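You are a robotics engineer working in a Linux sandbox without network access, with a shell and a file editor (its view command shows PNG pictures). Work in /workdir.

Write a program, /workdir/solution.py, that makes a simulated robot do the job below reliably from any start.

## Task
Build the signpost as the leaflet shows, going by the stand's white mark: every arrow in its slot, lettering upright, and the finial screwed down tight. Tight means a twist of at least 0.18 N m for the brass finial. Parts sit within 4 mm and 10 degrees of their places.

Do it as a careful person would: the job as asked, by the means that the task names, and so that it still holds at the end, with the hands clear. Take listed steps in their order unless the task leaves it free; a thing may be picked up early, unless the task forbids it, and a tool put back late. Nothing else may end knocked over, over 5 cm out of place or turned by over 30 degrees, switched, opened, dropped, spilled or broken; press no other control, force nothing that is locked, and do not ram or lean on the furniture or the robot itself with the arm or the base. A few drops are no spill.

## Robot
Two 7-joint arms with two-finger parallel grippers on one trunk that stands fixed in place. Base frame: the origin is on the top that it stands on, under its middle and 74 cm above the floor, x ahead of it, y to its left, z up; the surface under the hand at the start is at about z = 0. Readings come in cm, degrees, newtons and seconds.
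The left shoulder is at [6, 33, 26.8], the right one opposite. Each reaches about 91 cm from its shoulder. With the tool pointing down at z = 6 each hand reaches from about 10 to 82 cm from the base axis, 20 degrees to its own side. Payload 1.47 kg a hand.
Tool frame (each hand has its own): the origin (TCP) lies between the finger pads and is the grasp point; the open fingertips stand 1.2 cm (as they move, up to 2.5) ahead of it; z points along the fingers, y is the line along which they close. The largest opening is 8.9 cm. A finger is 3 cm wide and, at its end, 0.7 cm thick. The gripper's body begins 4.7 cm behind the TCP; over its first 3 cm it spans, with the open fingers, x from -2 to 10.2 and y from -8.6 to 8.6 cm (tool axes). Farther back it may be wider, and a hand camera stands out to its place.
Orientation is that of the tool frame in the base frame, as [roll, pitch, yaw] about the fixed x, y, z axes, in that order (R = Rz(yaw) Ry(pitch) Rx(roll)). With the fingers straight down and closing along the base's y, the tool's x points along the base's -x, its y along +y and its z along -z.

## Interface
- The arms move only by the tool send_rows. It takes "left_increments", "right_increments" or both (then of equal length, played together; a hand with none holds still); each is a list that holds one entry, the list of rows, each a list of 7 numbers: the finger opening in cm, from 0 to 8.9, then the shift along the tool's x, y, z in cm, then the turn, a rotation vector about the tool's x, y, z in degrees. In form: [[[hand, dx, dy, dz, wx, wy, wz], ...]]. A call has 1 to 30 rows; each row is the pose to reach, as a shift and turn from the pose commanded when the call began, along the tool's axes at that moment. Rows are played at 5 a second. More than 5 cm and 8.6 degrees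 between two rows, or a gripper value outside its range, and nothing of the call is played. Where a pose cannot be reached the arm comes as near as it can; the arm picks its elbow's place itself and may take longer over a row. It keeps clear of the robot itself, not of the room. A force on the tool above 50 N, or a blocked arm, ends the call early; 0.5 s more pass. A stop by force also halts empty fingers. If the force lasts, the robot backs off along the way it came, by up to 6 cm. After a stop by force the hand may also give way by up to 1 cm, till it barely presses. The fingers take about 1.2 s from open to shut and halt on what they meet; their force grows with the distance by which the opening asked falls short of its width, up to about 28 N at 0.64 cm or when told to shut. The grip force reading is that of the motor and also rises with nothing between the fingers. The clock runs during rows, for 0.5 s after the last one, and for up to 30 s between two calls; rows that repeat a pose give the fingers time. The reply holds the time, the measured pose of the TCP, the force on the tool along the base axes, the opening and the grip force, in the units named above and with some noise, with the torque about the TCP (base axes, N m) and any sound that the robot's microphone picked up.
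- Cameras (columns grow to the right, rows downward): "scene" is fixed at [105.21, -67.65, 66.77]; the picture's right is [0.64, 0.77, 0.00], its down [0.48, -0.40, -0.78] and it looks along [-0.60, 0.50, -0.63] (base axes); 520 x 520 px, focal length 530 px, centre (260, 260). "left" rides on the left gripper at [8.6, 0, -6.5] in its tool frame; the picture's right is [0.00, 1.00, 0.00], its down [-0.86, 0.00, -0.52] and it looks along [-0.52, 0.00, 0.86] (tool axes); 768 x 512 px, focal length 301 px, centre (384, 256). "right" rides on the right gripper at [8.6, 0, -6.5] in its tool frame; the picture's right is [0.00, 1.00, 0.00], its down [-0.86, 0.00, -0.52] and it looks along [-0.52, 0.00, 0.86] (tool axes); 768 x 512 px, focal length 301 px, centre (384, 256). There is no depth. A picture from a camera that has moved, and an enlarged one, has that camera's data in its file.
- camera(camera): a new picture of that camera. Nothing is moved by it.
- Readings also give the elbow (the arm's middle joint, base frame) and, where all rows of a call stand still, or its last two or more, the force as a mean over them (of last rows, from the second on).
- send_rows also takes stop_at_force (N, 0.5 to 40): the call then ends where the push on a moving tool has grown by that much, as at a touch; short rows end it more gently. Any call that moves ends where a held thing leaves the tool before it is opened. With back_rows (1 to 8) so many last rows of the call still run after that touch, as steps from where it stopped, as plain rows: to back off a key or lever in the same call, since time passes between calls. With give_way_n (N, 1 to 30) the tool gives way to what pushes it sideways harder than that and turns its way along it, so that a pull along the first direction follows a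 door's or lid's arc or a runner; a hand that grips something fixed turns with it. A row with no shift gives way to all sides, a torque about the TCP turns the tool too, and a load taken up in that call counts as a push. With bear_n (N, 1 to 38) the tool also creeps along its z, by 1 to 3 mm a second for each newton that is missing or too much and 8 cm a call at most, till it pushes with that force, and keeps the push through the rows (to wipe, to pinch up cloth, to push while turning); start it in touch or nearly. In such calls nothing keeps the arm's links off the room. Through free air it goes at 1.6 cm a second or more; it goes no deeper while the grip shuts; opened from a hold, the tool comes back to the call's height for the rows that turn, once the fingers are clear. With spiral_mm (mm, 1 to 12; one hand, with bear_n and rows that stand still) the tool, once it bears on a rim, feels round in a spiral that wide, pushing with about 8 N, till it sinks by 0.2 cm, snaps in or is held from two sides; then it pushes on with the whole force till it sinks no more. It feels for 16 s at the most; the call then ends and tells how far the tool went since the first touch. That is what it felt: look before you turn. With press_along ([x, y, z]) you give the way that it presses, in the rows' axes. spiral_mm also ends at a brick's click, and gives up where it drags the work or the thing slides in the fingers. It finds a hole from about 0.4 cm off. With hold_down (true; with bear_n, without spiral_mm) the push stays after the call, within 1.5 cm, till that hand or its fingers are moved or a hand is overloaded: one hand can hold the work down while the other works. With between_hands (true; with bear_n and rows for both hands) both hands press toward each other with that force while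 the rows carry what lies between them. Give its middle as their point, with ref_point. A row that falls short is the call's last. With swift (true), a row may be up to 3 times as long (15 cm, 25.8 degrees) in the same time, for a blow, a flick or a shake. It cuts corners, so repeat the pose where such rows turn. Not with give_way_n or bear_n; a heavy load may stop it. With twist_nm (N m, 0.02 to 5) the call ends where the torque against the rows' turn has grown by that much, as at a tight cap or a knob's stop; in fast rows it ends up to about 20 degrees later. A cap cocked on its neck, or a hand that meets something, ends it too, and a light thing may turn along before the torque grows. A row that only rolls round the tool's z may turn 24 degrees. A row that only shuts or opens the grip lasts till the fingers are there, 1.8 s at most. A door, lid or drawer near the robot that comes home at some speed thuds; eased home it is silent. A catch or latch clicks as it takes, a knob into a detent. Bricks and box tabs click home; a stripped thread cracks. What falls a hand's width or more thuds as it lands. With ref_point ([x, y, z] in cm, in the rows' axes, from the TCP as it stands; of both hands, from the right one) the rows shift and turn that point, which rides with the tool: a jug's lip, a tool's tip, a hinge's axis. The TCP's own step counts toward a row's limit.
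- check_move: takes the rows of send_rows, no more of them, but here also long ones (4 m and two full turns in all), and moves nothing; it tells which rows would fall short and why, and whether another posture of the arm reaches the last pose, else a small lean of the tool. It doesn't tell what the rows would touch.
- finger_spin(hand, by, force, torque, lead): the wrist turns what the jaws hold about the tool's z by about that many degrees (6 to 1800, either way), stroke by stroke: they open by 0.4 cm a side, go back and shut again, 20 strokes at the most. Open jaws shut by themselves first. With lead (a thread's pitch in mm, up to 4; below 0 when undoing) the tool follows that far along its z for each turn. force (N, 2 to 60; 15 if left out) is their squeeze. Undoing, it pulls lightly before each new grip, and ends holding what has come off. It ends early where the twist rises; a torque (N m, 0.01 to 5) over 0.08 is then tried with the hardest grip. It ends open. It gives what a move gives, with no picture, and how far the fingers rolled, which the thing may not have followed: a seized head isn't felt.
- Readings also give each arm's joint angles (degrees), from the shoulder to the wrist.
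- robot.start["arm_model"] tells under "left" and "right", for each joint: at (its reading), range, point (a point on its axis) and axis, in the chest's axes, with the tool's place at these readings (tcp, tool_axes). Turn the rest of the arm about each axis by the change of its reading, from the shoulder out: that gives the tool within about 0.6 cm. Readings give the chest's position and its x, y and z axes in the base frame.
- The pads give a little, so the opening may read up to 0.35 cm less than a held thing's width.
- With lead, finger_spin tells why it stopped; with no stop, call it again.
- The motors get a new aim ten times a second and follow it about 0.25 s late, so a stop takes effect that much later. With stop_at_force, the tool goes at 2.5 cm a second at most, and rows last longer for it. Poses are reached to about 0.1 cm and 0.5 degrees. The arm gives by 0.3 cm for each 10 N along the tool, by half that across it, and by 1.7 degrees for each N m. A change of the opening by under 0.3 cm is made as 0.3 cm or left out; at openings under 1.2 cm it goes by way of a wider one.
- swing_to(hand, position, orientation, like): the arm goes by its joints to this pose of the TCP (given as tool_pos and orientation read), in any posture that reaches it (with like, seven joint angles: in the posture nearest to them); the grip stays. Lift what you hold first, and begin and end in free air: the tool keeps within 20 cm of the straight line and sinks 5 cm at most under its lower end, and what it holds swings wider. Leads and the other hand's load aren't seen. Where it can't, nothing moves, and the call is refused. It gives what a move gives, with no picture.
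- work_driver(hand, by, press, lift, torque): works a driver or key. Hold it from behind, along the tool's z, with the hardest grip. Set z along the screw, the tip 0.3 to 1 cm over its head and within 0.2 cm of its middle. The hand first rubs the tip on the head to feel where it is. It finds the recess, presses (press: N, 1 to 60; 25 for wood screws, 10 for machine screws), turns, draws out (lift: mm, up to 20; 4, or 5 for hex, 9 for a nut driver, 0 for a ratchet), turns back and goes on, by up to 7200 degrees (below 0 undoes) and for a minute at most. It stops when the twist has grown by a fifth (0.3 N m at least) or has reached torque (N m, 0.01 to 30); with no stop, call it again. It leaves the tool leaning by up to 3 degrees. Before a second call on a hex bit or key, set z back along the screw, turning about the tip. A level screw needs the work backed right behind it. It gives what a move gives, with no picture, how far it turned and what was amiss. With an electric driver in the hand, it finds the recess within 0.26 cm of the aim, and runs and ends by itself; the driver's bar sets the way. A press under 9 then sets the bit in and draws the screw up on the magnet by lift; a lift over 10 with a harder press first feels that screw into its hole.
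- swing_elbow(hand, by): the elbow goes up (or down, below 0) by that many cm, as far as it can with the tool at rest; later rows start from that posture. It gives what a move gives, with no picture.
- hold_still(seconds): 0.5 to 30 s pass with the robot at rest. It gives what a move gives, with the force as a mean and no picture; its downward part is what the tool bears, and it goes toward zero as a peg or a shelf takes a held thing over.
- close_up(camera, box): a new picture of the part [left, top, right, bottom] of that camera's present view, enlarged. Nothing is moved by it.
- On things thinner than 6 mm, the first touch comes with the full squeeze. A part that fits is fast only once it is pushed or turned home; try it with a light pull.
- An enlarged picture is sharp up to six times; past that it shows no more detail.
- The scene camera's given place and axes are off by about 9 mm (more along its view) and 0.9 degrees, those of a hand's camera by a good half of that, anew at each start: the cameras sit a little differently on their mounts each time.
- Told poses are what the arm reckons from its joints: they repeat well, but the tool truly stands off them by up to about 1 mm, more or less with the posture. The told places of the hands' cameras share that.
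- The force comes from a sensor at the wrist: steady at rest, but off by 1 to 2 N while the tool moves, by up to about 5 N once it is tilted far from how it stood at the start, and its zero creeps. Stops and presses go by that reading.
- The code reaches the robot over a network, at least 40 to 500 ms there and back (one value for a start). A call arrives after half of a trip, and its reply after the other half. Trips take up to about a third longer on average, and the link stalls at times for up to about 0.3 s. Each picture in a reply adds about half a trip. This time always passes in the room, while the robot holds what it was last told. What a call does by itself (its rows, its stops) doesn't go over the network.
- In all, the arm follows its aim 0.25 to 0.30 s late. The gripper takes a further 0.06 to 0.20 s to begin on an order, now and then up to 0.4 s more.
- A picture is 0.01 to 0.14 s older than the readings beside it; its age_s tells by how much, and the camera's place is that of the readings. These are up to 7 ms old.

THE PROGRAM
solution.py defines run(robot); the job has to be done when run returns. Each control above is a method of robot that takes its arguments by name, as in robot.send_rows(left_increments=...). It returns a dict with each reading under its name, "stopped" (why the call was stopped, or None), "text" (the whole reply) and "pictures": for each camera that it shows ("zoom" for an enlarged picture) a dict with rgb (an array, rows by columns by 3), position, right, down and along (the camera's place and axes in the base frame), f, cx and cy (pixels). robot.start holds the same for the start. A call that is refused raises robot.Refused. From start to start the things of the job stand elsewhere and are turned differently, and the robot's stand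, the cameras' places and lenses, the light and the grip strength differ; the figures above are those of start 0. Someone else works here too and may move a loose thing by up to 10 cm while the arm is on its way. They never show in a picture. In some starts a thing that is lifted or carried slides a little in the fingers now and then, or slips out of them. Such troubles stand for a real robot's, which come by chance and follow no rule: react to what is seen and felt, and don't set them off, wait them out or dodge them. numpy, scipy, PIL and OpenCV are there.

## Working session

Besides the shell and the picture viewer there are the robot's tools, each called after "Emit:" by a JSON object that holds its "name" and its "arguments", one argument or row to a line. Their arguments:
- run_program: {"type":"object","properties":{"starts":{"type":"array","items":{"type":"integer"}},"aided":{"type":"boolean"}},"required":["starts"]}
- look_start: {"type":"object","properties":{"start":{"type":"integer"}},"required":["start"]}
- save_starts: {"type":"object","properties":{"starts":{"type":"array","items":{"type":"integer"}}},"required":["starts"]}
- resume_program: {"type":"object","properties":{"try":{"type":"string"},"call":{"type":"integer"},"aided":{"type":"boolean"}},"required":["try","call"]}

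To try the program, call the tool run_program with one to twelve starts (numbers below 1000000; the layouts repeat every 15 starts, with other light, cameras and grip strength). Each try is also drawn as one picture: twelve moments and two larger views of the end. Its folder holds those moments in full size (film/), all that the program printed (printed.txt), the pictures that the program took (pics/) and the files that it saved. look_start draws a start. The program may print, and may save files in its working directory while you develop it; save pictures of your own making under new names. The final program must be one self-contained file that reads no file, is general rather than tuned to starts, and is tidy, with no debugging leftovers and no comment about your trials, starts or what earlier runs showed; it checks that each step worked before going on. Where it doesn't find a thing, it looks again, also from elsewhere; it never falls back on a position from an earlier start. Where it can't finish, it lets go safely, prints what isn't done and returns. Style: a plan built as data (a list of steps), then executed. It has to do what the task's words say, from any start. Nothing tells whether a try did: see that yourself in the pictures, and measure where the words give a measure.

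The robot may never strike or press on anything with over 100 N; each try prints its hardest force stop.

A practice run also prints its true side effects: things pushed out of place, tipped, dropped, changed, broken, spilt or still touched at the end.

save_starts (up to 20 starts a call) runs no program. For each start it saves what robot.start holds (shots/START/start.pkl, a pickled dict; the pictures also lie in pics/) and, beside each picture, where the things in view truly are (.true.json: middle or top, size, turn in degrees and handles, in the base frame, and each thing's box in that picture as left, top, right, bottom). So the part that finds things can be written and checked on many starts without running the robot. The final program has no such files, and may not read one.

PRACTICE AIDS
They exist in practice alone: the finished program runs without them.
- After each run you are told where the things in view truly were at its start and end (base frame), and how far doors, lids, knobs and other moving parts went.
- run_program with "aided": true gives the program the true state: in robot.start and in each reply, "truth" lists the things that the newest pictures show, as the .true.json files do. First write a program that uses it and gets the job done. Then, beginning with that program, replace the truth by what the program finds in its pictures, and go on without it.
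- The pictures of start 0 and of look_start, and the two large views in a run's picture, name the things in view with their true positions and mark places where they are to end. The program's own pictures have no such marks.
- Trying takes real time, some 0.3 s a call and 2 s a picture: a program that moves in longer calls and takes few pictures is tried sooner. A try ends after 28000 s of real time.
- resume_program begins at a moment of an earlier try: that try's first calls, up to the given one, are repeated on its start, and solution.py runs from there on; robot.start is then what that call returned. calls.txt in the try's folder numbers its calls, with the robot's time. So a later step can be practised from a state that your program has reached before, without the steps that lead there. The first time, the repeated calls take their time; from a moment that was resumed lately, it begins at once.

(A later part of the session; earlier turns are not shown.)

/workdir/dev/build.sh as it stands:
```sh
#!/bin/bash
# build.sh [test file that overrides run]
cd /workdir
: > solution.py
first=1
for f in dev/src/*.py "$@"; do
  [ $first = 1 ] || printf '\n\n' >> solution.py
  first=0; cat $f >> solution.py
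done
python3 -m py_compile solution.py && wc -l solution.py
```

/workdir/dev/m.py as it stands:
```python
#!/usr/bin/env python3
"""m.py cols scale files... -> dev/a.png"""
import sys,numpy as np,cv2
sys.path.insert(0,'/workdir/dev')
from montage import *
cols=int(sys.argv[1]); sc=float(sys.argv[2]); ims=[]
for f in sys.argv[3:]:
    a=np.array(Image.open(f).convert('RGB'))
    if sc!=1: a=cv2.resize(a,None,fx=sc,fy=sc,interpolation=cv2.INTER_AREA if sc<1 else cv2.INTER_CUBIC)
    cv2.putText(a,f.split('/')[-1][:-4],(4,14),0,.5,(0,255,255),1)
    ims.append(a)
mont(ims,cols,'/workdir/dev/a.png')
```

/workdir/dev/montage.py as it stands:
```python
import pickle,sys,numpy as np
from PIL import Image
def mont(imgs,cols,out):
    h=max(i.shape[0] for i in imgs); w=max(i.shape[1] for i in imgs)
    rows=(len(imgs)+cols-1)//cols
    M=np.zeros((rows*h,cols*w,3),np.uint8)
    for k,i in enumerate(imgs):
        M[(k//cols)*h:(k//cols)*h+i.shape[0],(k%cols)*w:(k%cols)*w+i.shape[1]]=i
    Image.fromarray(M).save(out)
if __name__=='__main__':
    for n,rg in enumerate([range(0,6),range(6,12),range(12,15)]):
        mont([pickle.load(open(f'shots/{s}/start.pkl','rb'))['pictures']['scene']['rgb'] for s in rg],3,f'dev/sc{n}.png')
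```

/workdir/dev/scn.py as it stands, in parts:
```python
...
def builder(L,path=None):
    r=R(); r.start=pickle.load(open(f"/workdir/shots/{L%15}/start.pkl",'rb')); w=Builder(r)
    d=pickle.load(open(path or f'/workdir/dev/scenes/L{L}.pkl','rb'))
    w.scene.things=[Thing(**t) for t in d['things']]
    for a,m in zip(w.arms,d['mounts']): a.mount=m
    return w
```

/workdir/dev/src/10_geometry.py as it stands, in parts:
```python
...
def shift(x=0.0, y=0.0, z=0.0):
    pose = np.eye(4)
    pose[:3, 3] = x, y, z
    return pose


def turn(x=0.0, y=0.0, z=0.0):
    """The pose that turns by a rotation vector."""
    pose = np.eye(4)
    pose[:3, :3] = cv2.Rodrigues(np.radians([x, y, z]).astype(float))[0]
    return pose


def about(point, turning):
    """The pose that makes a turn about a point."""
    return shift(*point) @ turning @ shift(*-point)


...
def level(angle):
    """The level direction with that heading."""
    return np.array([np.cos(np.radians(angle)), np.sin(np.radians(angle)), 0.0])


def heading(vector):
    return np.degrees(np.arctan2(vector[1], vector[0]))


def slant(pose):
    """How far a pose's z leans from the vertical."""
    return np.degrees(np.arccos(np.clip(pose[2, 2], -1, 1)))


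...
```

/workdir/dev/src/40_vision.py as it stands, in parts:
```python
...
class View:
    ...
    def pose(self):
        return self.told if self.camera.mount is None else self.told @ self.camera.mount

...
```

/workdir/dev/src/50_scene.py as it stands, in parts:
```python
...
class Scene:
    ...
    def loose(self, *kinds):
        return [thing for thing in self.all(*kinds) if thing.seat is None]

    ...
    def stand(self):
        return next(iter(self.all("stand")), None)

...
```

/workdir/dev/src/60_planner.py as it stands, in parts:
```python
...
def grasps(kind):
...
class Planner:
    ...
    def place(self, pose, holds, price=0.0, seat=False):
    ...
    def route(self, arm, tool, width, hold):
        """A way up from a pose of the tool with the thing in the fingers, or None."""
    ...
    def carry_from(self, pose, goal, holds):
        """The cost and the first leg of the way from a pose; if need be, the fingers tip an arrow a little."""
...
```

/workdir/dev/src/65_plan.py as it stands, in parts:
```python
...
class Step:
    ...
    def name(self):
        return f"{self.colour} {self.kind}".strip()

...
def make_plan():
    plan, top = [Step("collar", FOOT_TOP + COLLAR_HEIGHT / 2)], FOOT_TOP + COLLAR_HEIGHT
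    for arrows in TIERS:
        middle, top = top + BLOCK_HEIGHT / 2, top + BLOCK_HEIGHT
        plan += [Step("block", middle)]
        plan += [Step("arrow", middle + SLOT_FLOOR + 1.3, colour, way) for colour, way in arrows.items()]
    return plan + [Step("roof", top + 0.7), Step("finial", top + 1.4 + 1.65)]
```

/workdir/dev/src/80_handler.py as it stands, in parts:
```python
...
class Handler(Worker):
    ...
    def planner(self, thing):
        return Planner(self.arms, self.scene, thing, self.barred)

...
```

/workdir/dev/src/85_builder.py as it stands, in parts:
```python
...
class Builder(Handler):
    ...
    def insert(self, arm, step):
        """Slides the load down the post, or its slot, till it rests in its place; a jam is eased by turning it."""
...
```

```bash
cd /workdir && awk '$1>=108 && $1<=235 || $1 !~ /^[0-9]/' runs/028_start2/log.txt | grep -v ' pic ' | sed -n '22,200p' | cut -c1-260 | grep -n -i -E "left|====|TROUBLE|DRAG" | head -70; ls runs/028_start2
```

```text
5:left white arrow 0.77 115 [ 0.03 -0.04 -0.01  0.55  0.16 -0.19]
7:==== white arrow at 16.1 cm [ 24.93 -16.22   4.73] 3.0227437924589564 ('right', False, False)
8:==== purple arrow at 16.1 cm [ 73.77 -27.6    2.99] 2.741520719291723 ('right', False, False)
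9:==== finial at 24.0 cm [4.01 6.36 1.28] 22.659768636148794 ('right', True, True)
33:DRAGGED [ 0.77 10.17  1.28] [array([ 0.42, 10.09,  1.05])]
34:==== finial at 24.0 cm [ 0.42 10.09  1.05] 22.518264200235393 ('left', True, True)
36:149 swing_to left {'position': [43.4, -13.4, 40.3], 'orientation': [180.0, 0.0, 48.4], 'like': [51.1, 36.8, 0.0, 35.4, -0.0, 107.8, 99.4]} -> [43.31, -13.4, 40.39] [-179.9, -0.2, 48.2] F [0.2, -0.5, 0.1] T [0.05, 0.05, 0.0] o 8.89 0.1 
37:151 swing_to left {'position': [36.0, -2.3, 38.5], 'orientation': [-153.2, -22.5, -52.6], 'like': [61.7, -17.3, 1.1, 118.1, -33.1, 66.0, 25.9]} -> [36.07, -2.18, 38.52] [-153.2, -22.6, -52.6] F [0.6, -0.3, 0.5] T [0.04, 0.14, 0.03] o 8.89 0.1 
38:153 swing_to left {'position': [44.0, -13.2, 36.6], 'orientation': [177.7, 1.4, -41.7], 'like': [49.5, 31.6, 0.0, 50.6, 2.5, 98.9, 8.2]} -> [43.94, -13.21, 36.61] [177.8, 1.4, -41.4] F [0.0, -0.3, 0.1] T [0.05, 0.01, 0.0] o 8.89 0.1 
39:155 swing_to left {'position': [41.5, -16.6, 40.8], 'orientation': [152.7, -1.3, -41.0], 'like': [43.4, 28.0, 0.2, 54.7, 27.2, 94.2, 5.0]} -> [41.51, -16.65, 40.87] [152.9, -1.3, -40.9] F [0.1, -0.3, 0.2] T [0.05, 0.02, -0.02] o 8.89 0.1 
40:157 swing_to left {'position': [42.6, -14.3, 40.3], 'orientation': [-180.0, 0.0, -131.6], 'like': [52.2, 38.5, 0.0, 32.3, -0.0, 109.1, -79.4]} -> [42.61, -14.24, 40.34] [180.0, 0.1, -131.8] F [0.1, -0.2, 0.1] T [0.04, 0.01, 0.01] o 8.89 0.0 
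41:159 swing_to left {'position': [38.9, -11.3, 39.9], 'orientation': [180.0, 8.0, 148.4], 'like': [54.6, 10.4, 0.1, 78.0, -3.2, 84.3, -156.8]} -> [38.91, -11.23, 39.93] [180.0, 8.2, 148.6] F [0.3, -0.3, -0.1] T [0.05, 0.05, 0.01] o 8.89 0.0 
42:161 send_rows left {'rows': 3, 'last': [8.9, 0.0, 0.0, 0.0, -0.0, -0.0, 0.0]} -> [38.9, -11.26, 39.94] [180.0, 8.2, 148.2] F [0.4, -0.2, 0.0] T [0.04, 0.07, 0.02] o 8.89 0.0 
43:162 swing_to left {'position': [42.4, 19.7, 43.9], 'orientation': [-179.7, 4.0, -15.2], 'like': [20.0, -10.0, 0.0, 92.0, 0.0, 102.0, 4.8]} -> [42.41, 19.78, 43.9] [-179.8, 4.0, -15.1] F [0.0, -0.3, 0.2] T [0.05, 0.01, 0.0] o 8.89 0.1 
44:163 swing_to left {'position': [-3.4, 10.1, 31.7], 'orientation': [180.0, 0.0, 89.2], 'like': [56.1, -59.9, 31.6, 138.0, 27.2, 97.0, 166.0]} -> [-3.38, 10.18, 31.65] [-179.9, -0.1, 89.1] F [0.2, -0.2, 0.4] T [0.04, 0.04, 0.01] o 8.89 0.1 
45:165 send_rows left {'rows': 3, 'last': [0.9, 0.0, 0.0, 0.0, 0.0, -0.0, 0.0]} -> [-3.36, 10.17, 31.67] [-179.9, -0.1, 89.1] F [0.2, 0.0, 0.2] T [0.0, 0.04, 0.01] o 0.91 0.1 
46:166 check_move left {} -> None None F None T None o None None 
47:TROUBLE finial at 24.0 cm the left arm can't get to [-3. 10.  3.]
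48:==== finial at 24.0 cm [ 0.42 10.09  1.05] 19.538857134134687 ('left', True, True)
49:167 send_rows left {'rows': 3, 'last': [8.9, 0.0, 0.0, 0.0, 0.0, -0.0, 0.0]} -> [-3.37, 10.17, 31.65] [-179.9, -0.1, 89.1] F [0.2, -0.2, 0.4] T [0.03, 0.03, 0.01] o 8.89 0.2 
50:168 swing_to left {'position': [0.6, 10.1, 32.3], 'orientation': [180.0, 0.0, 89.2], 'like': [61.3, -55.8, 24.0, 139.0, 19.7, 94.1, 166.0]} -> [0.67, 10.12, 32.26] [-179.8, -0.1, 89.1] F [0.1, -0.3, 0.3] T [0.04, 0.02, 0.01] o 8.89 0.1 
51:170 send_rows left {'rows': 3, 'last': [4.4, 0.0, 0.0, 0.0, 0.0, -0.0, 0.0]} -> [0.62, 10.11, 32.28] [-179.9, -0.1, 89.1] F [0.2, -0.4, 0.3] T [0.06, 0.03, 0.01] o 4.45 0.1 
52:171 check_move left {} -> None None F None T None o None None 
53:172 send_rows left {'stop_at_force': 7, 'rows': 6, 'last': [4.4, 0.0, -0.0, 20.33, 0.0, -0.0, 0.0]} -> [0.54, 10.11, 11.94] [-179.9, -0.1, 89.1] F [-0.1, -0.3, 0.2] T [0.05, 0.0, 0.0] o 4.45 0.1 
55:174 send_rows left {'stop_at_force': 7, 'rows': 2, 'last': [4.4, 0.09, 0.03, 4.93, -1.31, -0.54, -3.09]} -> [0.62, 10.21, 7.02] [178.5, 0.5, 92.0] F [0.2, -0.3, 0.3] T [0.04, 0.04, 0.01] o 4.45 0.0 
56:175 send_rows left {'stop_at_force': 7, 'rows': 1, 'last': [4.4, -0.0, 0.0, 3.5, -0.0, -0.0, 0.0]} -> [0.71, 10.14, 4.18] [178.5, 0.5, 92.1] F [0.2, -0.3, 0.5] T [0.04, 0.05, 0.01] o 4.45 0.0 
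57:TROUBLE finial at 24.0 cm the left arm was stopped: out of reach
58:176 send_rows left {'stop_at_force': 7, 'rows': 9, 'last': [4.4, -0.29, 0.62, -28.1, 1.51, 0.46, 2.92]} -> [0.67, 10.2, 32.27] [-180.0, 0.1, 89.5] F [0.3, -0.3, 0.1] T [0.04, 0.05, 0.01] o 4.45 0.1 
59:177 swing_to left {'position': [0.0, 78.0, 42.0], 'orientation': [180.0, 0.0, 60.0], 'like': [-97.5, -1.9, 0.0, 87.4, 0.0, 94.5, -37.6]} -> [-0.07, 78.03, 42.02] [179.9, 0.2, 59.9] F [0.1, -0.4, 0.1] T [0.07, 0.03, 0.02] o 4.45 0.1 
72:==== finial at 24.0 cm [ 0.42 10.09  1.1 ] 19.560600839427153 ('left', True, True)
74:196 send_rows left {'rows': 3, 'last': [8.9, 0.0, 0.0, 0.0, 0.0, 0.0, -0.0]} -> [0.01, 78.01, 41.97] [179.9, 0.2, 59.9] F [0.1, -0.2, 0.0] T [0.02, 0.04, 0.01] o 8.89 0.0 
75:197 swing_to left {'position': [0.6, 10.0, 31.5], 'orientation': [180.0, 0.0, 68.5], 'like': [93.8, -49.2, 6.0, 141.5, 4.5, 87.5, 166.0]} -> [0.52, 10.05, 31.39] [179.9, 0.0, 68.5] F [0.2, 0.0, -0.3] T [0.01, 0.05, 0.01] o 8.89 0.2 
76:199 send_rows left {'rows': 3, 'last': [4.5, -0.0, 0.0, 0.0, 0.0, -0.0, 0.0]} -> [0.56, 10.03, 31.41] [-180.0, 0.1, 68.6] F [0.3, -0.3, -0.1] T [0.05, 0.06, 0.01] o 4.52 0.1 
77:200 check_move left {} -> None None F None T None o None None 
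78:201 send_rows left {'stop_at_force': 7, 'rows': 6, 'last': [4.5, -0.0, -0.0, 20.27, 0.0, -0.0, 0.0]} -> [0.59, 10.07, 11.24] [-180.0, 0.0, 68.6] F [0.4, -0.4, -0.1] T [0.07, 0.07, 0.01] o 4.52 0.0 
80:203 send_rows left {'stop_at_force': 7, 'rows': 2, 'last': [4.5, 0.01, 0.08, 5.11, -0.85, -0.07, -1.66]} -> [0.61, 10.04, 6.07] [179.0, 0.0, 70.1] F [0.3, -0.5, 0.2] T [0.06, 0.06, 0.01] o 4.52 0.0 
81:204 send_rows left {'stop_at_force': 7, 'rows': 1, 'last': [4.5, 0.0, 0.0, 3.5, -0.0, 0.0, -0.0]} -> [0.63, 9.99, 2.68] [179.1, 0.0, 70.1] F [0.7, -0.5, 2.3] T [0.08, 0.09, 0.01] o 4.52 0.0 
82:205 send_rows left {'stop_at_force': 5, 'rows': 30, 'last': [4.5, 0.21, -7.37, -0.11, -0.0, -0.0, 0.0]} -> [-6.18, 12.68, 2.62] [179.0, 0.0, 70.0] F [1.7, -0.6, 3.8] T [0.06, 0.11, 0.0] o 4.55 0.0 
83:206 send_rows left {'stop_at_force': 5, 'rows': 5, 'last': [4.5, 0.03, -1.23, -0.02, -0.0, -0.0, 0.0]} -> [-7.35, 13.13, 2.63] [179.1, 0.0, 70.0] F [1.6, -0.9, 2.7] T [0.08, 0.09, 0.0] o 4.55 0.0 
84:207 send_rows left {'rows': 1, 'last': [4.5, -0.01, 0.4, 0.01, -0.0, -0.0, 0.0]} -> [-6.96, 12.97, 2.67] [179.1, 0.0, 70.1] F [0.0, -0.4, 2.0] T [0.08, 0.1, 0.0] o 4.55 0.1 
85:208 send_rows left {'stop_at_force': 7, 'rows': 10, 'last': [4.5, -0.23, 8.54, -28.68, 0.88, 0.01, 1.61]} -> [0.62, 10.06, 31.38] [179.7, 0.2, 68.8] F [0.3, -0.4, 0.0] T [0.07, 0.06, 0.01] o 4.52 0.1 
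86:209 swing_to left {'position': [0.0, 78.0, 42.0], 'orientation': [180.0, 0.0, 60.0], 'like': [-97.5, -1.9, 0.0, 87.4, 0.0, 94.5, -37.6]} -> [-0.06, 78.0, 41.97] [179.9, 0.2, 59.9] F [0.2, -0.5, 0.0] T [0.07, 0.04, 0.01] o 4.52 0.1 
103:DRAGGED [-7.03 13.02  1.1 ] [array([-7.03, 12.5 ,  1.47])]
104:==== finial at 24.0 cm [-7.03 12.5   1.47] 7.704589983419287 ('left', False, True)
106:232 send_rows left {'rows': 3, 'last': [8.9, 0.0, 0.0, 0.0, 0.0, 0.0, -0.0]} -> [0.01, 77.99, 41.99] [179.9, 0.2, 59.9] F [0.4, -0.3, -0.1] T [0.05, 0.07, 0.0] o 8.89 0.0 
107:TROUBLE finial at 24.0 cm the left arm can't get over [-8. 13.  3.]
calls.txt
film
film.png
holds.pkl
log.txt
pics
printed.txt
solution.py
v147.pkl
v194.pkl
v230.pkl
v61.pkl
v91.pkl
```

View /workdir/shots/2/pics/000_scene.png

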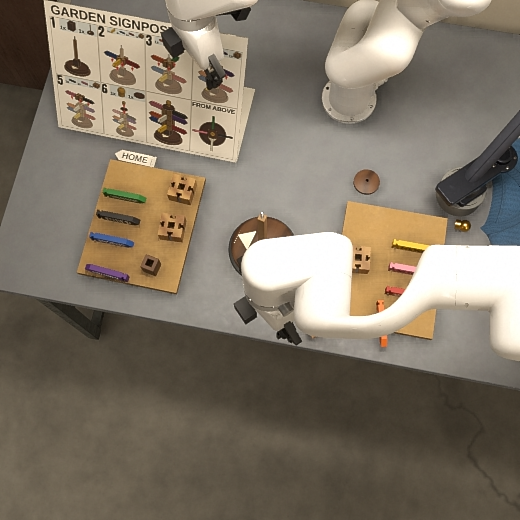

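```bash
cd /workdir && cat dev/picmap.py dev/scn.py dev/t_plan.py; cat dev/src/30_shapes.py; python3 dev/picmap.py 028_start2 129 132 169 173
```

```text
"""pics(run) -> {log call number: file}"""
import glob
def pics(run):
    F=sorted(glob.glob(f'/workdir/runs/{run}/pics/*zoom.png'),key=lambda f:int(f.split('/')[-1].split('_')[0]))
    N=[int(l.split()[0]) for l in open(f'/workdir/runs/{run}/log.txt') if l.split()[1:2]==['pic']]
    return dict(zip(N,F))
if __name__=='__main__':
    import sys; P=pics(sys.argv[1]); print(' '.join(P[int(n)] for n in sys.argv[2:]))
"""load saved scenes: scene(L) -> Builder"""
import sys; sys.path.insert(0,'/workdir/dev'); sys.path.insert(0,'/workdir')
from util import *
import solution
from solution import *
import __main__
for k in ('Scene','Thing'): setattr(__main__,k,getattr(solution,k))
np.set_printoptions(suppress=True,linewidth=200,precision=1)
class R: pass
def builder(L,path=None):
    r=R(); r.start=pickle.load(open(f"/workdir/shots/{L%15}/start.pkl",'rb')); w=Builder(r)
    d=pickle.load(open(path or f'/workdir/dev/scenes/L{L}.pkl','rb'))
    w.scene.things=[Thing(**t) for t in d['things']]
    for a,m in zip(w.arms,d['mounts']): a.mount=m
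    return w
"""offline: plan the whole build on saved scenes: t_plan.py L... (ONLY=name)"""
import sys; sys.path.insert(0,'/workdir/dev')
from scn import *
for L in map(int,sys.argv[1:]):
    w=builder(L); sc=w.scene; print('##',L)
    for step in make_plan():
        things=[t for t in sc.loose(step.kind) if t.colour==step.colour]
        if not things: print(step,'MISSING'); continue
        th=min(things,key=lambda t:norm(t.at-sc.stand.at)); seat=sc.stand.pose@step.seat; line=f'{step.colour or step.kind} {th.at}'
        if not os.environ.get('ONLY') or (step.colour or step.kind) in os.environ['ONLY']:
          for k in range(5):
            t0=time.time(); p=w.planner(th); leg=p.next_leg(seat)
            if leg is None: line+=f' NO WAY {time.time()-t0:.0f}s'; break
            T=leg.route.tool; lean=np.degrees(np.arctan2(T[2,0],-T[2,2]))
            line+=f' | {leg.arm.name[0]}{" DRAG" if getattr(leg,"pushed",0) else ""} c{p.cost:.1f} lean{-lean:.0f} yaw{heading(T[:3,0]):.0f} {time.time()-t0:.0f}s'
            if leg.stage is None: break
            th.pose=leg.stage; line+=f' to{th.at}/{slant(th.pose):.0f}'
          if os.environ.get('V') or k or leg is None or p.cost>5 or leg.arm.name=='left': print(line,flush=True)
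        th.pose,th.seat=seat,step.seat
# ---------------------------------------------------------------- the shapes of the things

FOOT_TOP, POST_TOP, STUD_TOP, POST_HALF = 3.4, 20.8, 23.1, 0.687
COLLAR_HEIGHT, BLOCK_HEIGHT, BOARD_TOP = 4.0, 3.4, 1.7
SLOT_FLOOR = -1.1           # from a block's middle
ARROW_OUT = 6.3             # from the post's axis to a seated arrow's middle
BALL_AT, BALL_RADIUS = 0.37, 1.32
PITCH = 0.1                 # of the stud's thread


def loop(points):
    return list(zip(points, points[1:] + points[:1]))


def prism(outline, low, high):
    """The edges of an upright prism."""
    rims = [loop([(x, y, z) for x, y in outline]) for z in (low, high)]
    return rims[0] + rims[1] + [((x, y, low), (x, y, high)) for x, y in outline]


def square(half):
    return [(half, half), (-half, half), (-half, -half), (half, -half)]


def disc(radius, low, high):
    """Boxes that together cover a disc."""
    slab = [box((-radius, radius), (-0.27 * radius, 0.27 * radius), (low, high))]
    return [moved(turn(z=angle), slab)[0] for angle in range(0, 180, 30)]


class Shape:
    """What a kind of thing looks like: straight edges, a turned profile, and the room that it takes."""

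    def __init__(self, edges=(), solids=(), profile=None, rings=(), ball=None, bulk=None, spacing=0.3):
        self.solids, self.rings, self.ball, self.spacing = list(solids), rings, ball, spacing
        self.profile = None if profile is None else np.array(profile, float)
        self.bulk = bulk or self.solids
        self.hull = corners(self.bulk)
        if profile is not None:
            self.hull = np.concatenate([self.circle(z * UP, UP, radius)[0] for radius, z in profile])
        points, tangents = [np.zeros((0, 3))], [np.zeros((0, 3))]
        for a, b in np.array(edges, float):
            count = int(np.clip(norm(b - a) / spacing, 1, 40) + 0.5)
            points.append(a + (np.arange(count)[:, None] + 1) / (count + 1) * (b - a))
            tangents.append(np.tile((b - a) / norm(b - a), (count, 1)))
        for radius, z in rings:
            ring = self.circle(np.array([0, 0, z]), UP, radius)
            points.append(ring[0])
            tangents.append(ring[1])
        self.points, self.tangents = np.concatenate(points), np.concatenate(tangents)

    def circle(self, centre, axis, radius):
        count = int(np.clip(6.3 * radius / self.spacing, 12, 60))
        angles = np.arange(count)[:, None] * 2 * np.pi / count
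        u = np.cross(axis, [0.8, 0.6, 0.01])
        u /= norm(u)
        spokes = np.cos(angles) * u + np.sin(angles) * np.cross(axis, u)
        return centre + radius * spokes, np.cross(axis, spokes)

    def contours(self, eye):
        """The outlines of round faces as the eye sees them."""
        for (radius, low), (upper_radius, high) in zip(self.rings, self.rings[1:]):
            if radius == upper_radius and norm(eye[:2]) > radius:
                heights = np.linspace(low, high, int((high - low) / self.spacing) + 3)[1:-1, None]
                for side in (-1, 1):
                    angle = np.arctan2(eye[1], eye[0]) + side * np.arccos(radius / norm(eye[:2]))
                    yield radius * np.array([np.cos(angle), np.sin(angle), 0]) + heights * UP, 0 * heights + UP
        if self.ball:
            centre, radius = self.ball[0] * UP, self.ball[1]
            way, sine = (eye - centre) / norm(eye - centre), radius / norm(eye - centre)
            yield self.circle(centre + way * radius * sine, way, radius * np.sqrt(1 - sine ** 2))

    def outline(self, eye):
        """Points and directions of the edges that the eye sees, all in the shape's frame."""
        pieces = [(self.points, self.tangents), *self.contours(eye)]
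        points, tangents = (np.concatenate(column) for column in zip(*pieces))
        covered = hidden(points, eye, self.solids, 0.015)
        if self.profile is not None:
            rays = (eye - points) / norm(eye - points, axis=1, keepdims=True)
            walk = points + np.geomspace(0.1, 6, 14)[:, None, None] * rays
            radius = np.interp(walk[..., 2], self.profile[:, 1], self.profile[:, 0], left=0, right=0)
            covered |= (norm(walk[..., :2], axis=2) < radius - 0.015).any(0)
        return points[~covered], tangents[~covered]


def arrow_shape(head=-4.255, shoulder=-3.785, point=3.42, neck=0.302):
    end, tip, side, top = -4.75, 4.75, 0.6, 1.3
    half = [(point, side), (shoulder, side), (shoulder, neck), (head, neck), (head, side), (end, side)]
    outline = half + [(x, -y) for x, y in half[::-1]]
    edges = prism(outline, -top, top)
    edges = [edge for edge in edges if not (edge[0][0] == edge[1][0] == point and edge[0][2] != edge[1][2])]
    edges += [((point, y, z), (tip, y, 0)) for y in (-side, side) for z in (-top, top)]
    edges += [((tip, -side, 0), (tip, side, 0))]
    solids = [box((end, head), (-side, side), (-top, top)), box((head, shoulder), (-neck, neck), (-top, top)),
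              box((shoulder, point), (-side, side), (-top, top)),
              (shift(point) @ turn(y=45), np.array([0.85, side, 0.85]))]
    return Shape(edges, solids)


def block_shape(hole=0.734, lip=2.085, back=1.515, neck=0.337, wide=0.635, floor=SLOT_FLOOR):
    half, top = 2.5, BLOCK_HEIGHT / 2
    slot = [(half, -neck), (lip, -neck), (lip, -wide), (back, -wide), (back, wide), (lip, wide), (lip, neck),
            (half, neck)]
    rim = [(half, -half)] + slot + [(half, half)]
    side = [((*a, top), (*b, top)) for a, b in zip(rim, rim[1:])]
    side += [((half, y, floor), (half, y, top)) for y in (-neck, neck)]
    side += [((half, -neck, floor), (half, neck, floor)), ((half, -half, -top), (half, half, -top)),
             ((half, half, -top), (half, half, top)), ((hole, -hole, top), (hole, hole, top)),
             ((hole, -hole, -top), (hole, hole, -top))]
    walls = [box((hole, back), (-half, half), (-top, top)), box((wide, half), (wide, half), (-top, top)),
             box((lip, half), (neck, half), (-top, top)), box((lip, half), (-half, -neck), (-top, top)),
             box((hole, half), (-half, half), (-top, floor))]
    walls[0] = box((hole, back), (-back, back), (-top, top))
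    quarters = [turn(z=angle) for angle in (0, 90, 180, 270)]
    return Shape([apply(quarter, edge) for quarter in quarters for edge in side],
                 [wall for quarter in quarters for wall in moved(quarter, walls)],
                 bulk=[box((-half, half), (-half, half), (-top, top))])


def collar_shape(half=1.49, hole=0.76):
    top = COLLAR_HEIGHT / 2
    edges = prism(square(half), -top, top) + prism(square(hole), -top, top)[:8]
    wall = [box((hole, half), (-half, half), (-top, top))]
    return Shape(edges, [moved(turn(z=angle), wall)[0] for angle in (0, 90, 180, 270)],
                 bulk=[box((-1.5, 1.5), (-1.5, 1.5), (-top, top))])


def roof_shape(radius=2.9, rim=0.2, hole=0.35):
    return Shape(profile=[(radius, -0.7), (radius, rim), (hole, 0.7)],
                 rings=[(hole, -0.7), (radius, -0.7), (radius, rim), (hole, 0.7)], bulk=disc(radius, -0.7, 0.5))


def finial_shape(radius=1.1, neck=-0.65, ball_at=BALL_AT, ball=BALL_RADIUS):
    heights = np.linspace(neck + 0.01, ball_at + ball, 24)
    profile = [(radius, -1.65), (radius, neck)]
    profile += [(np.sqrt(max(ball ** 2 - (z - ball_at) ** 2, 0)), z) for z in heights]
    return Shape(profile=profile, rings=[(0.3, -1.65), (radius, -1.65), (radius, neck)], ball=(ball_at, ball),
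                 bulk=disc(radius, -1.65, 1.5)[::2] + disc(ball, -0.3, 1.0)[1::2], spacing=0.2)


def stand_shape(plate=7.47, plate_top=1.03, wood=6.78, rim=2.79):
    mark = [(x, y, FOOT_TOP + 0.04) for x, y in ((5.87, 0), (2.585, 2.365), (2.585, -2.365))]
    post = box((-POST_HALF, POST_HALF), (-POST_HALF, POST_HALF), (FOOT_TOP, POST_TOP))
    profile = [(plate, 0), (plate, plate_top), (wood, plate_top + 0.001), (wood, rim), (6.0, FOOT_TOP),
               (0.3, FOOT_TOP + 0.001), (0.3, STUD_TOP - 0.14)]
    rings = [(plate, 0), (plate, plate_top), (wood, plate_top), (wood, rim), (0.3, POST_TOP), (0.3, STUD_TOP - 0.14)]
    return Shape(loop(mark) + prism(square(POST_HALF), FOOT_TOP, POST_TOP), [post], profile, rings,
                 bulk=[post, box((-0.3, 0.3), (-0.3, 0.3), (POST_TOP, STUD_TOP))] + disc(plate, 0, FOOT_TOP))


def tip_shape(length=5.0):
    """The upper end of the stand's post, in the stand's frame."""
    low = POST_TOP - length
    edges = [edge for edge in prism(square(POST_HALF), low, POST_TOP) if max(edge[0][2], edge[1][2]) > low]
    return Shape(edges, [box((-POST_HALF, POST_HALF), (-POST_HALF, POST_HALF), (low, POST_TOP))],
                 [(0.3, POST_TOP), (0.3, STUD_TOP - 0.14)], [(0.3, POST_TOP), (0.3, STUD_TOP - 0.14)], spacing=0.1)


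def board_shape(length=13.49, width=10.98):
    rim = [(length, width), (-length, width), (-length, -width), (length, -width)]
    return Shape(prism(rim, 0, BOARD_TOP), [box((-length, length), (-width, width), (0, BOARD_TOP))], spacing=0.8)


def leaflet_shape(half=21.0, length=29.9, margin=20.1, low=0.75, high=26.15):
    """A sheet that leans back on a prop, its printed side toward its x."""
    sheet = shift(9.65, 0, 0.7) @ turn(y=-30)
    lines = loop([(0, half, 0), (0, half, length), (0, -half, length), (0, -half, 0)])
    lines += [((0, y, low), (0, y, high)) for y in np.linspace(-margin, margin, 5)]
    lines += [((0, -margin, z), (0, margin, z)) for z in np.linspace(low, high, 3)]
    solids = moved(sheet, [box((-1.5, -0.1), (-half, half), (-0.7, length))])
    return Shape([apply(sheet, line) for line in lines], solids,
                 bulk=solids + [box((-9.7, -3), (-half, half), (0, 21))], spacing=1.2)


# The robot's own middle: its mast, which leans back, the mast's bracket, and its foot.
TRUNK = [*moved(shift(-0.3, 0.4, 10) @ turn(y=-14.2), [box((-2, 2), (-2, 2), (0, 100))]),
         box((-12, 6.9), (-2.8, 2.8), (0, 11.5)), *disc(5.2, 0, 6.3)]
SHAPES = {"arrow": arrow_shape(), "block": block_shape(), "collar": collar_shape(), "roof": roof_shape(),
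          "finial": finial_shape(), "stand": stand_shape(), "tip": tip_shape(), "board": board_shape(),
          "leaflet": leaflet_shape()}Traceback (most recent call last):
  File "/workdir/dev/picmap.py", line 8, in <module>
    import sys; P=pics(sys.argv[1]); print(' '.join(P[int(n)] for n in sys.argv[2:]))
                                           ~~~~~~~~^^^^^^^^^^^^^^^^^^^^^^^^^^^^^^^^^
  File "/workdir/dev/picmap.py", line 8, in <genexpr>
    import sys; P=pics(sys.argv[1]); print(' '.join(P[int(n)] for n in sys.argv[2:]))
                                                    ~^^^^^^^^
KeyError: 129
```

```bash
cd /workdir && grep -n ' pic ' runs/028_start2/log.txt | awk -F: '{print $2}' | awk '$1>105 && $1<180 {print $1,$3,$4,$5,$6}' | tr '\n' ';'; python3 dev/m.py 2 0.8 $(python3 dev/picmap.py 028_start2 169 173) && echo ok
```

```text
110 right None None ;112 right None None ;117 right None None ;121 right None None ;125 right None None ;133 right None None ;135 right None None ;137 right None None ;139 right None None ;141 right None None ;144 right None None ;147 right None None ;150 left None None ;152 left None None ;154 left None None ;156 left None None ;158 left None None ;160 left None None ;164 left None None ;169 left None None ;173 left None None ;ok
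```

```bash
cd /workdir && python3 dev/m.py 2 0.8 $(python3 dev/picmap.py 028_start2 121 125 169 173) && echo ok
```

```text
ok
```

View /workdir/dev/a.png

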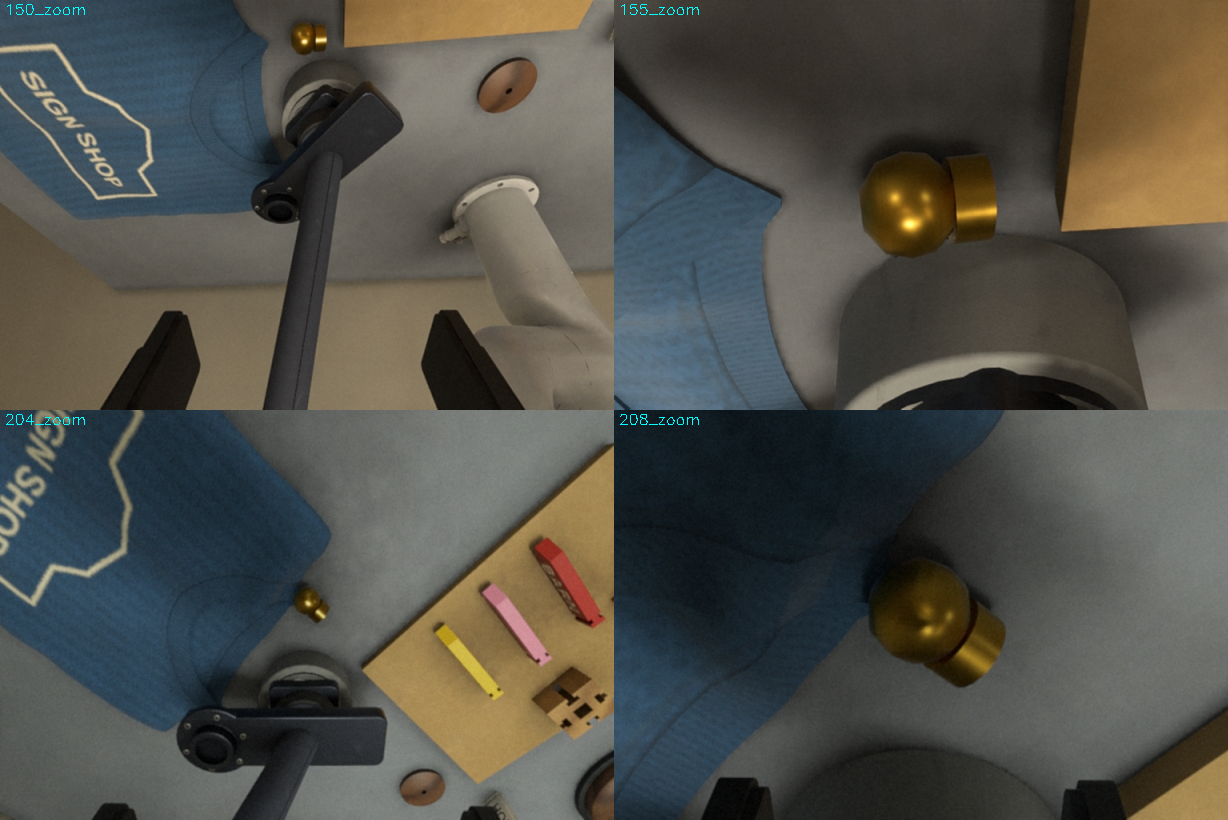

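```bash
cd /workdir && cat > dev/t_x.py <<'EOF'
import sys; sys.path.insert(0,'/workdir/dev')
from scn import *
w=builder(2,'/workdir/runs/028_start2/v61.pkl'); sc=w.scene
plan=make_plan()
for step in plan[:-1]:
    th=[t for t in sc.loose(step.kind) if t.colour==step.colour][0]; th.pose,th.seat=sc.stand.pose@step.seat,step.seat
th=sc.loose('finial')[0]; P=th.pose.copy(); ax=heading(P[:3,2]); print(P[:3,3],ax)
p=w.planner(th); holds=grasps('finial'); goal=p.place(sc.stand.pose@plan[-1].seat,holds,seat=True)
for L in (0,0.5,1,1.5,2,3,4,5):
    row=[]
    for yaw in (-30,-15,0,15,30):
        t0=time.time()
        Q=shift(*L*level(ax))@about(P[:3,3],turn(z=yaw))@P
        c,leg=p.carry_from(Q,goal,holds)
        row.append(f'{c:5.1f} {leg.arm.name[0]} w{leg.width:.1f} l{slant(leg.route.tool):.0f}' if leg else '   -----------  ')
    print(L,Q[:3,3],' | '.join(row),f'{time.time()-t0:.1f}s',flush=True)
EOF
dev/build.sh dev/spy.py dev/t_legs.py && python3 dev/t_x.py
```

```text
2369 solution.py
[4.  6.4 1.4] 130.31847659153118
0 [4.  6.4 1.4]    -----------   |    -----------   |    -----------   |    -----------   |    -----------   0.0s
0.5 [3.7 6.8 1.4]  13.6 r w2.6 l166 |    -----------   |    -----------   |  16.1 r w3.3 l157 |  18.2 r w3.3 l164 0.1s
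1 [3.4 7.1 1.4]  10.5 r w2.6 l162 |    -----------   |    -----------   |  16.1 r w3.3 l157 |  15.3 r w3.3 l150 0.1s
1.5 [3.1 7.5 1.4]  10.5 r w2.6 l162 |  11.3 r w2.6 l166 |    -----------   |  15.3 r w3.3 l150 |  14.1 r w3.3 l164 0.1s
2 [2.7 7.9 1.4]   9.8 r w2.6 l162 |  10.5 r w2.6 l162 |  12.8 r w2.6 l162 |  15.3 r w3.3 l150 |  14.0 r w3.3 l164 0.0s
3 [2.1 8.7 1.4]   9.8 r w2.6 l162 |   9.8 r w2.6 l162 |  11.3 r w2.6 l166 |  10.7 l w2.6 l129 |  13.4 r w3.3 l164 0.1s
4 [1.4 9.4 1.4]   9.8 r w2.6 l162 |   9.8 r w2.6 l162 |  10.6 r w2.6 l166 |  10.0 l w2.6 l129 |  12.3 l w2.6 l131 0.1s
5 [ 0.8 10.2  1.4]   9.8 r w2.6 l162 |   9.8 r w2.6 l162 |  15.3 r w3.3 l150 |   9.9 l w2.6 l129 |   9.6 l w2.6 l129 0.1s
```

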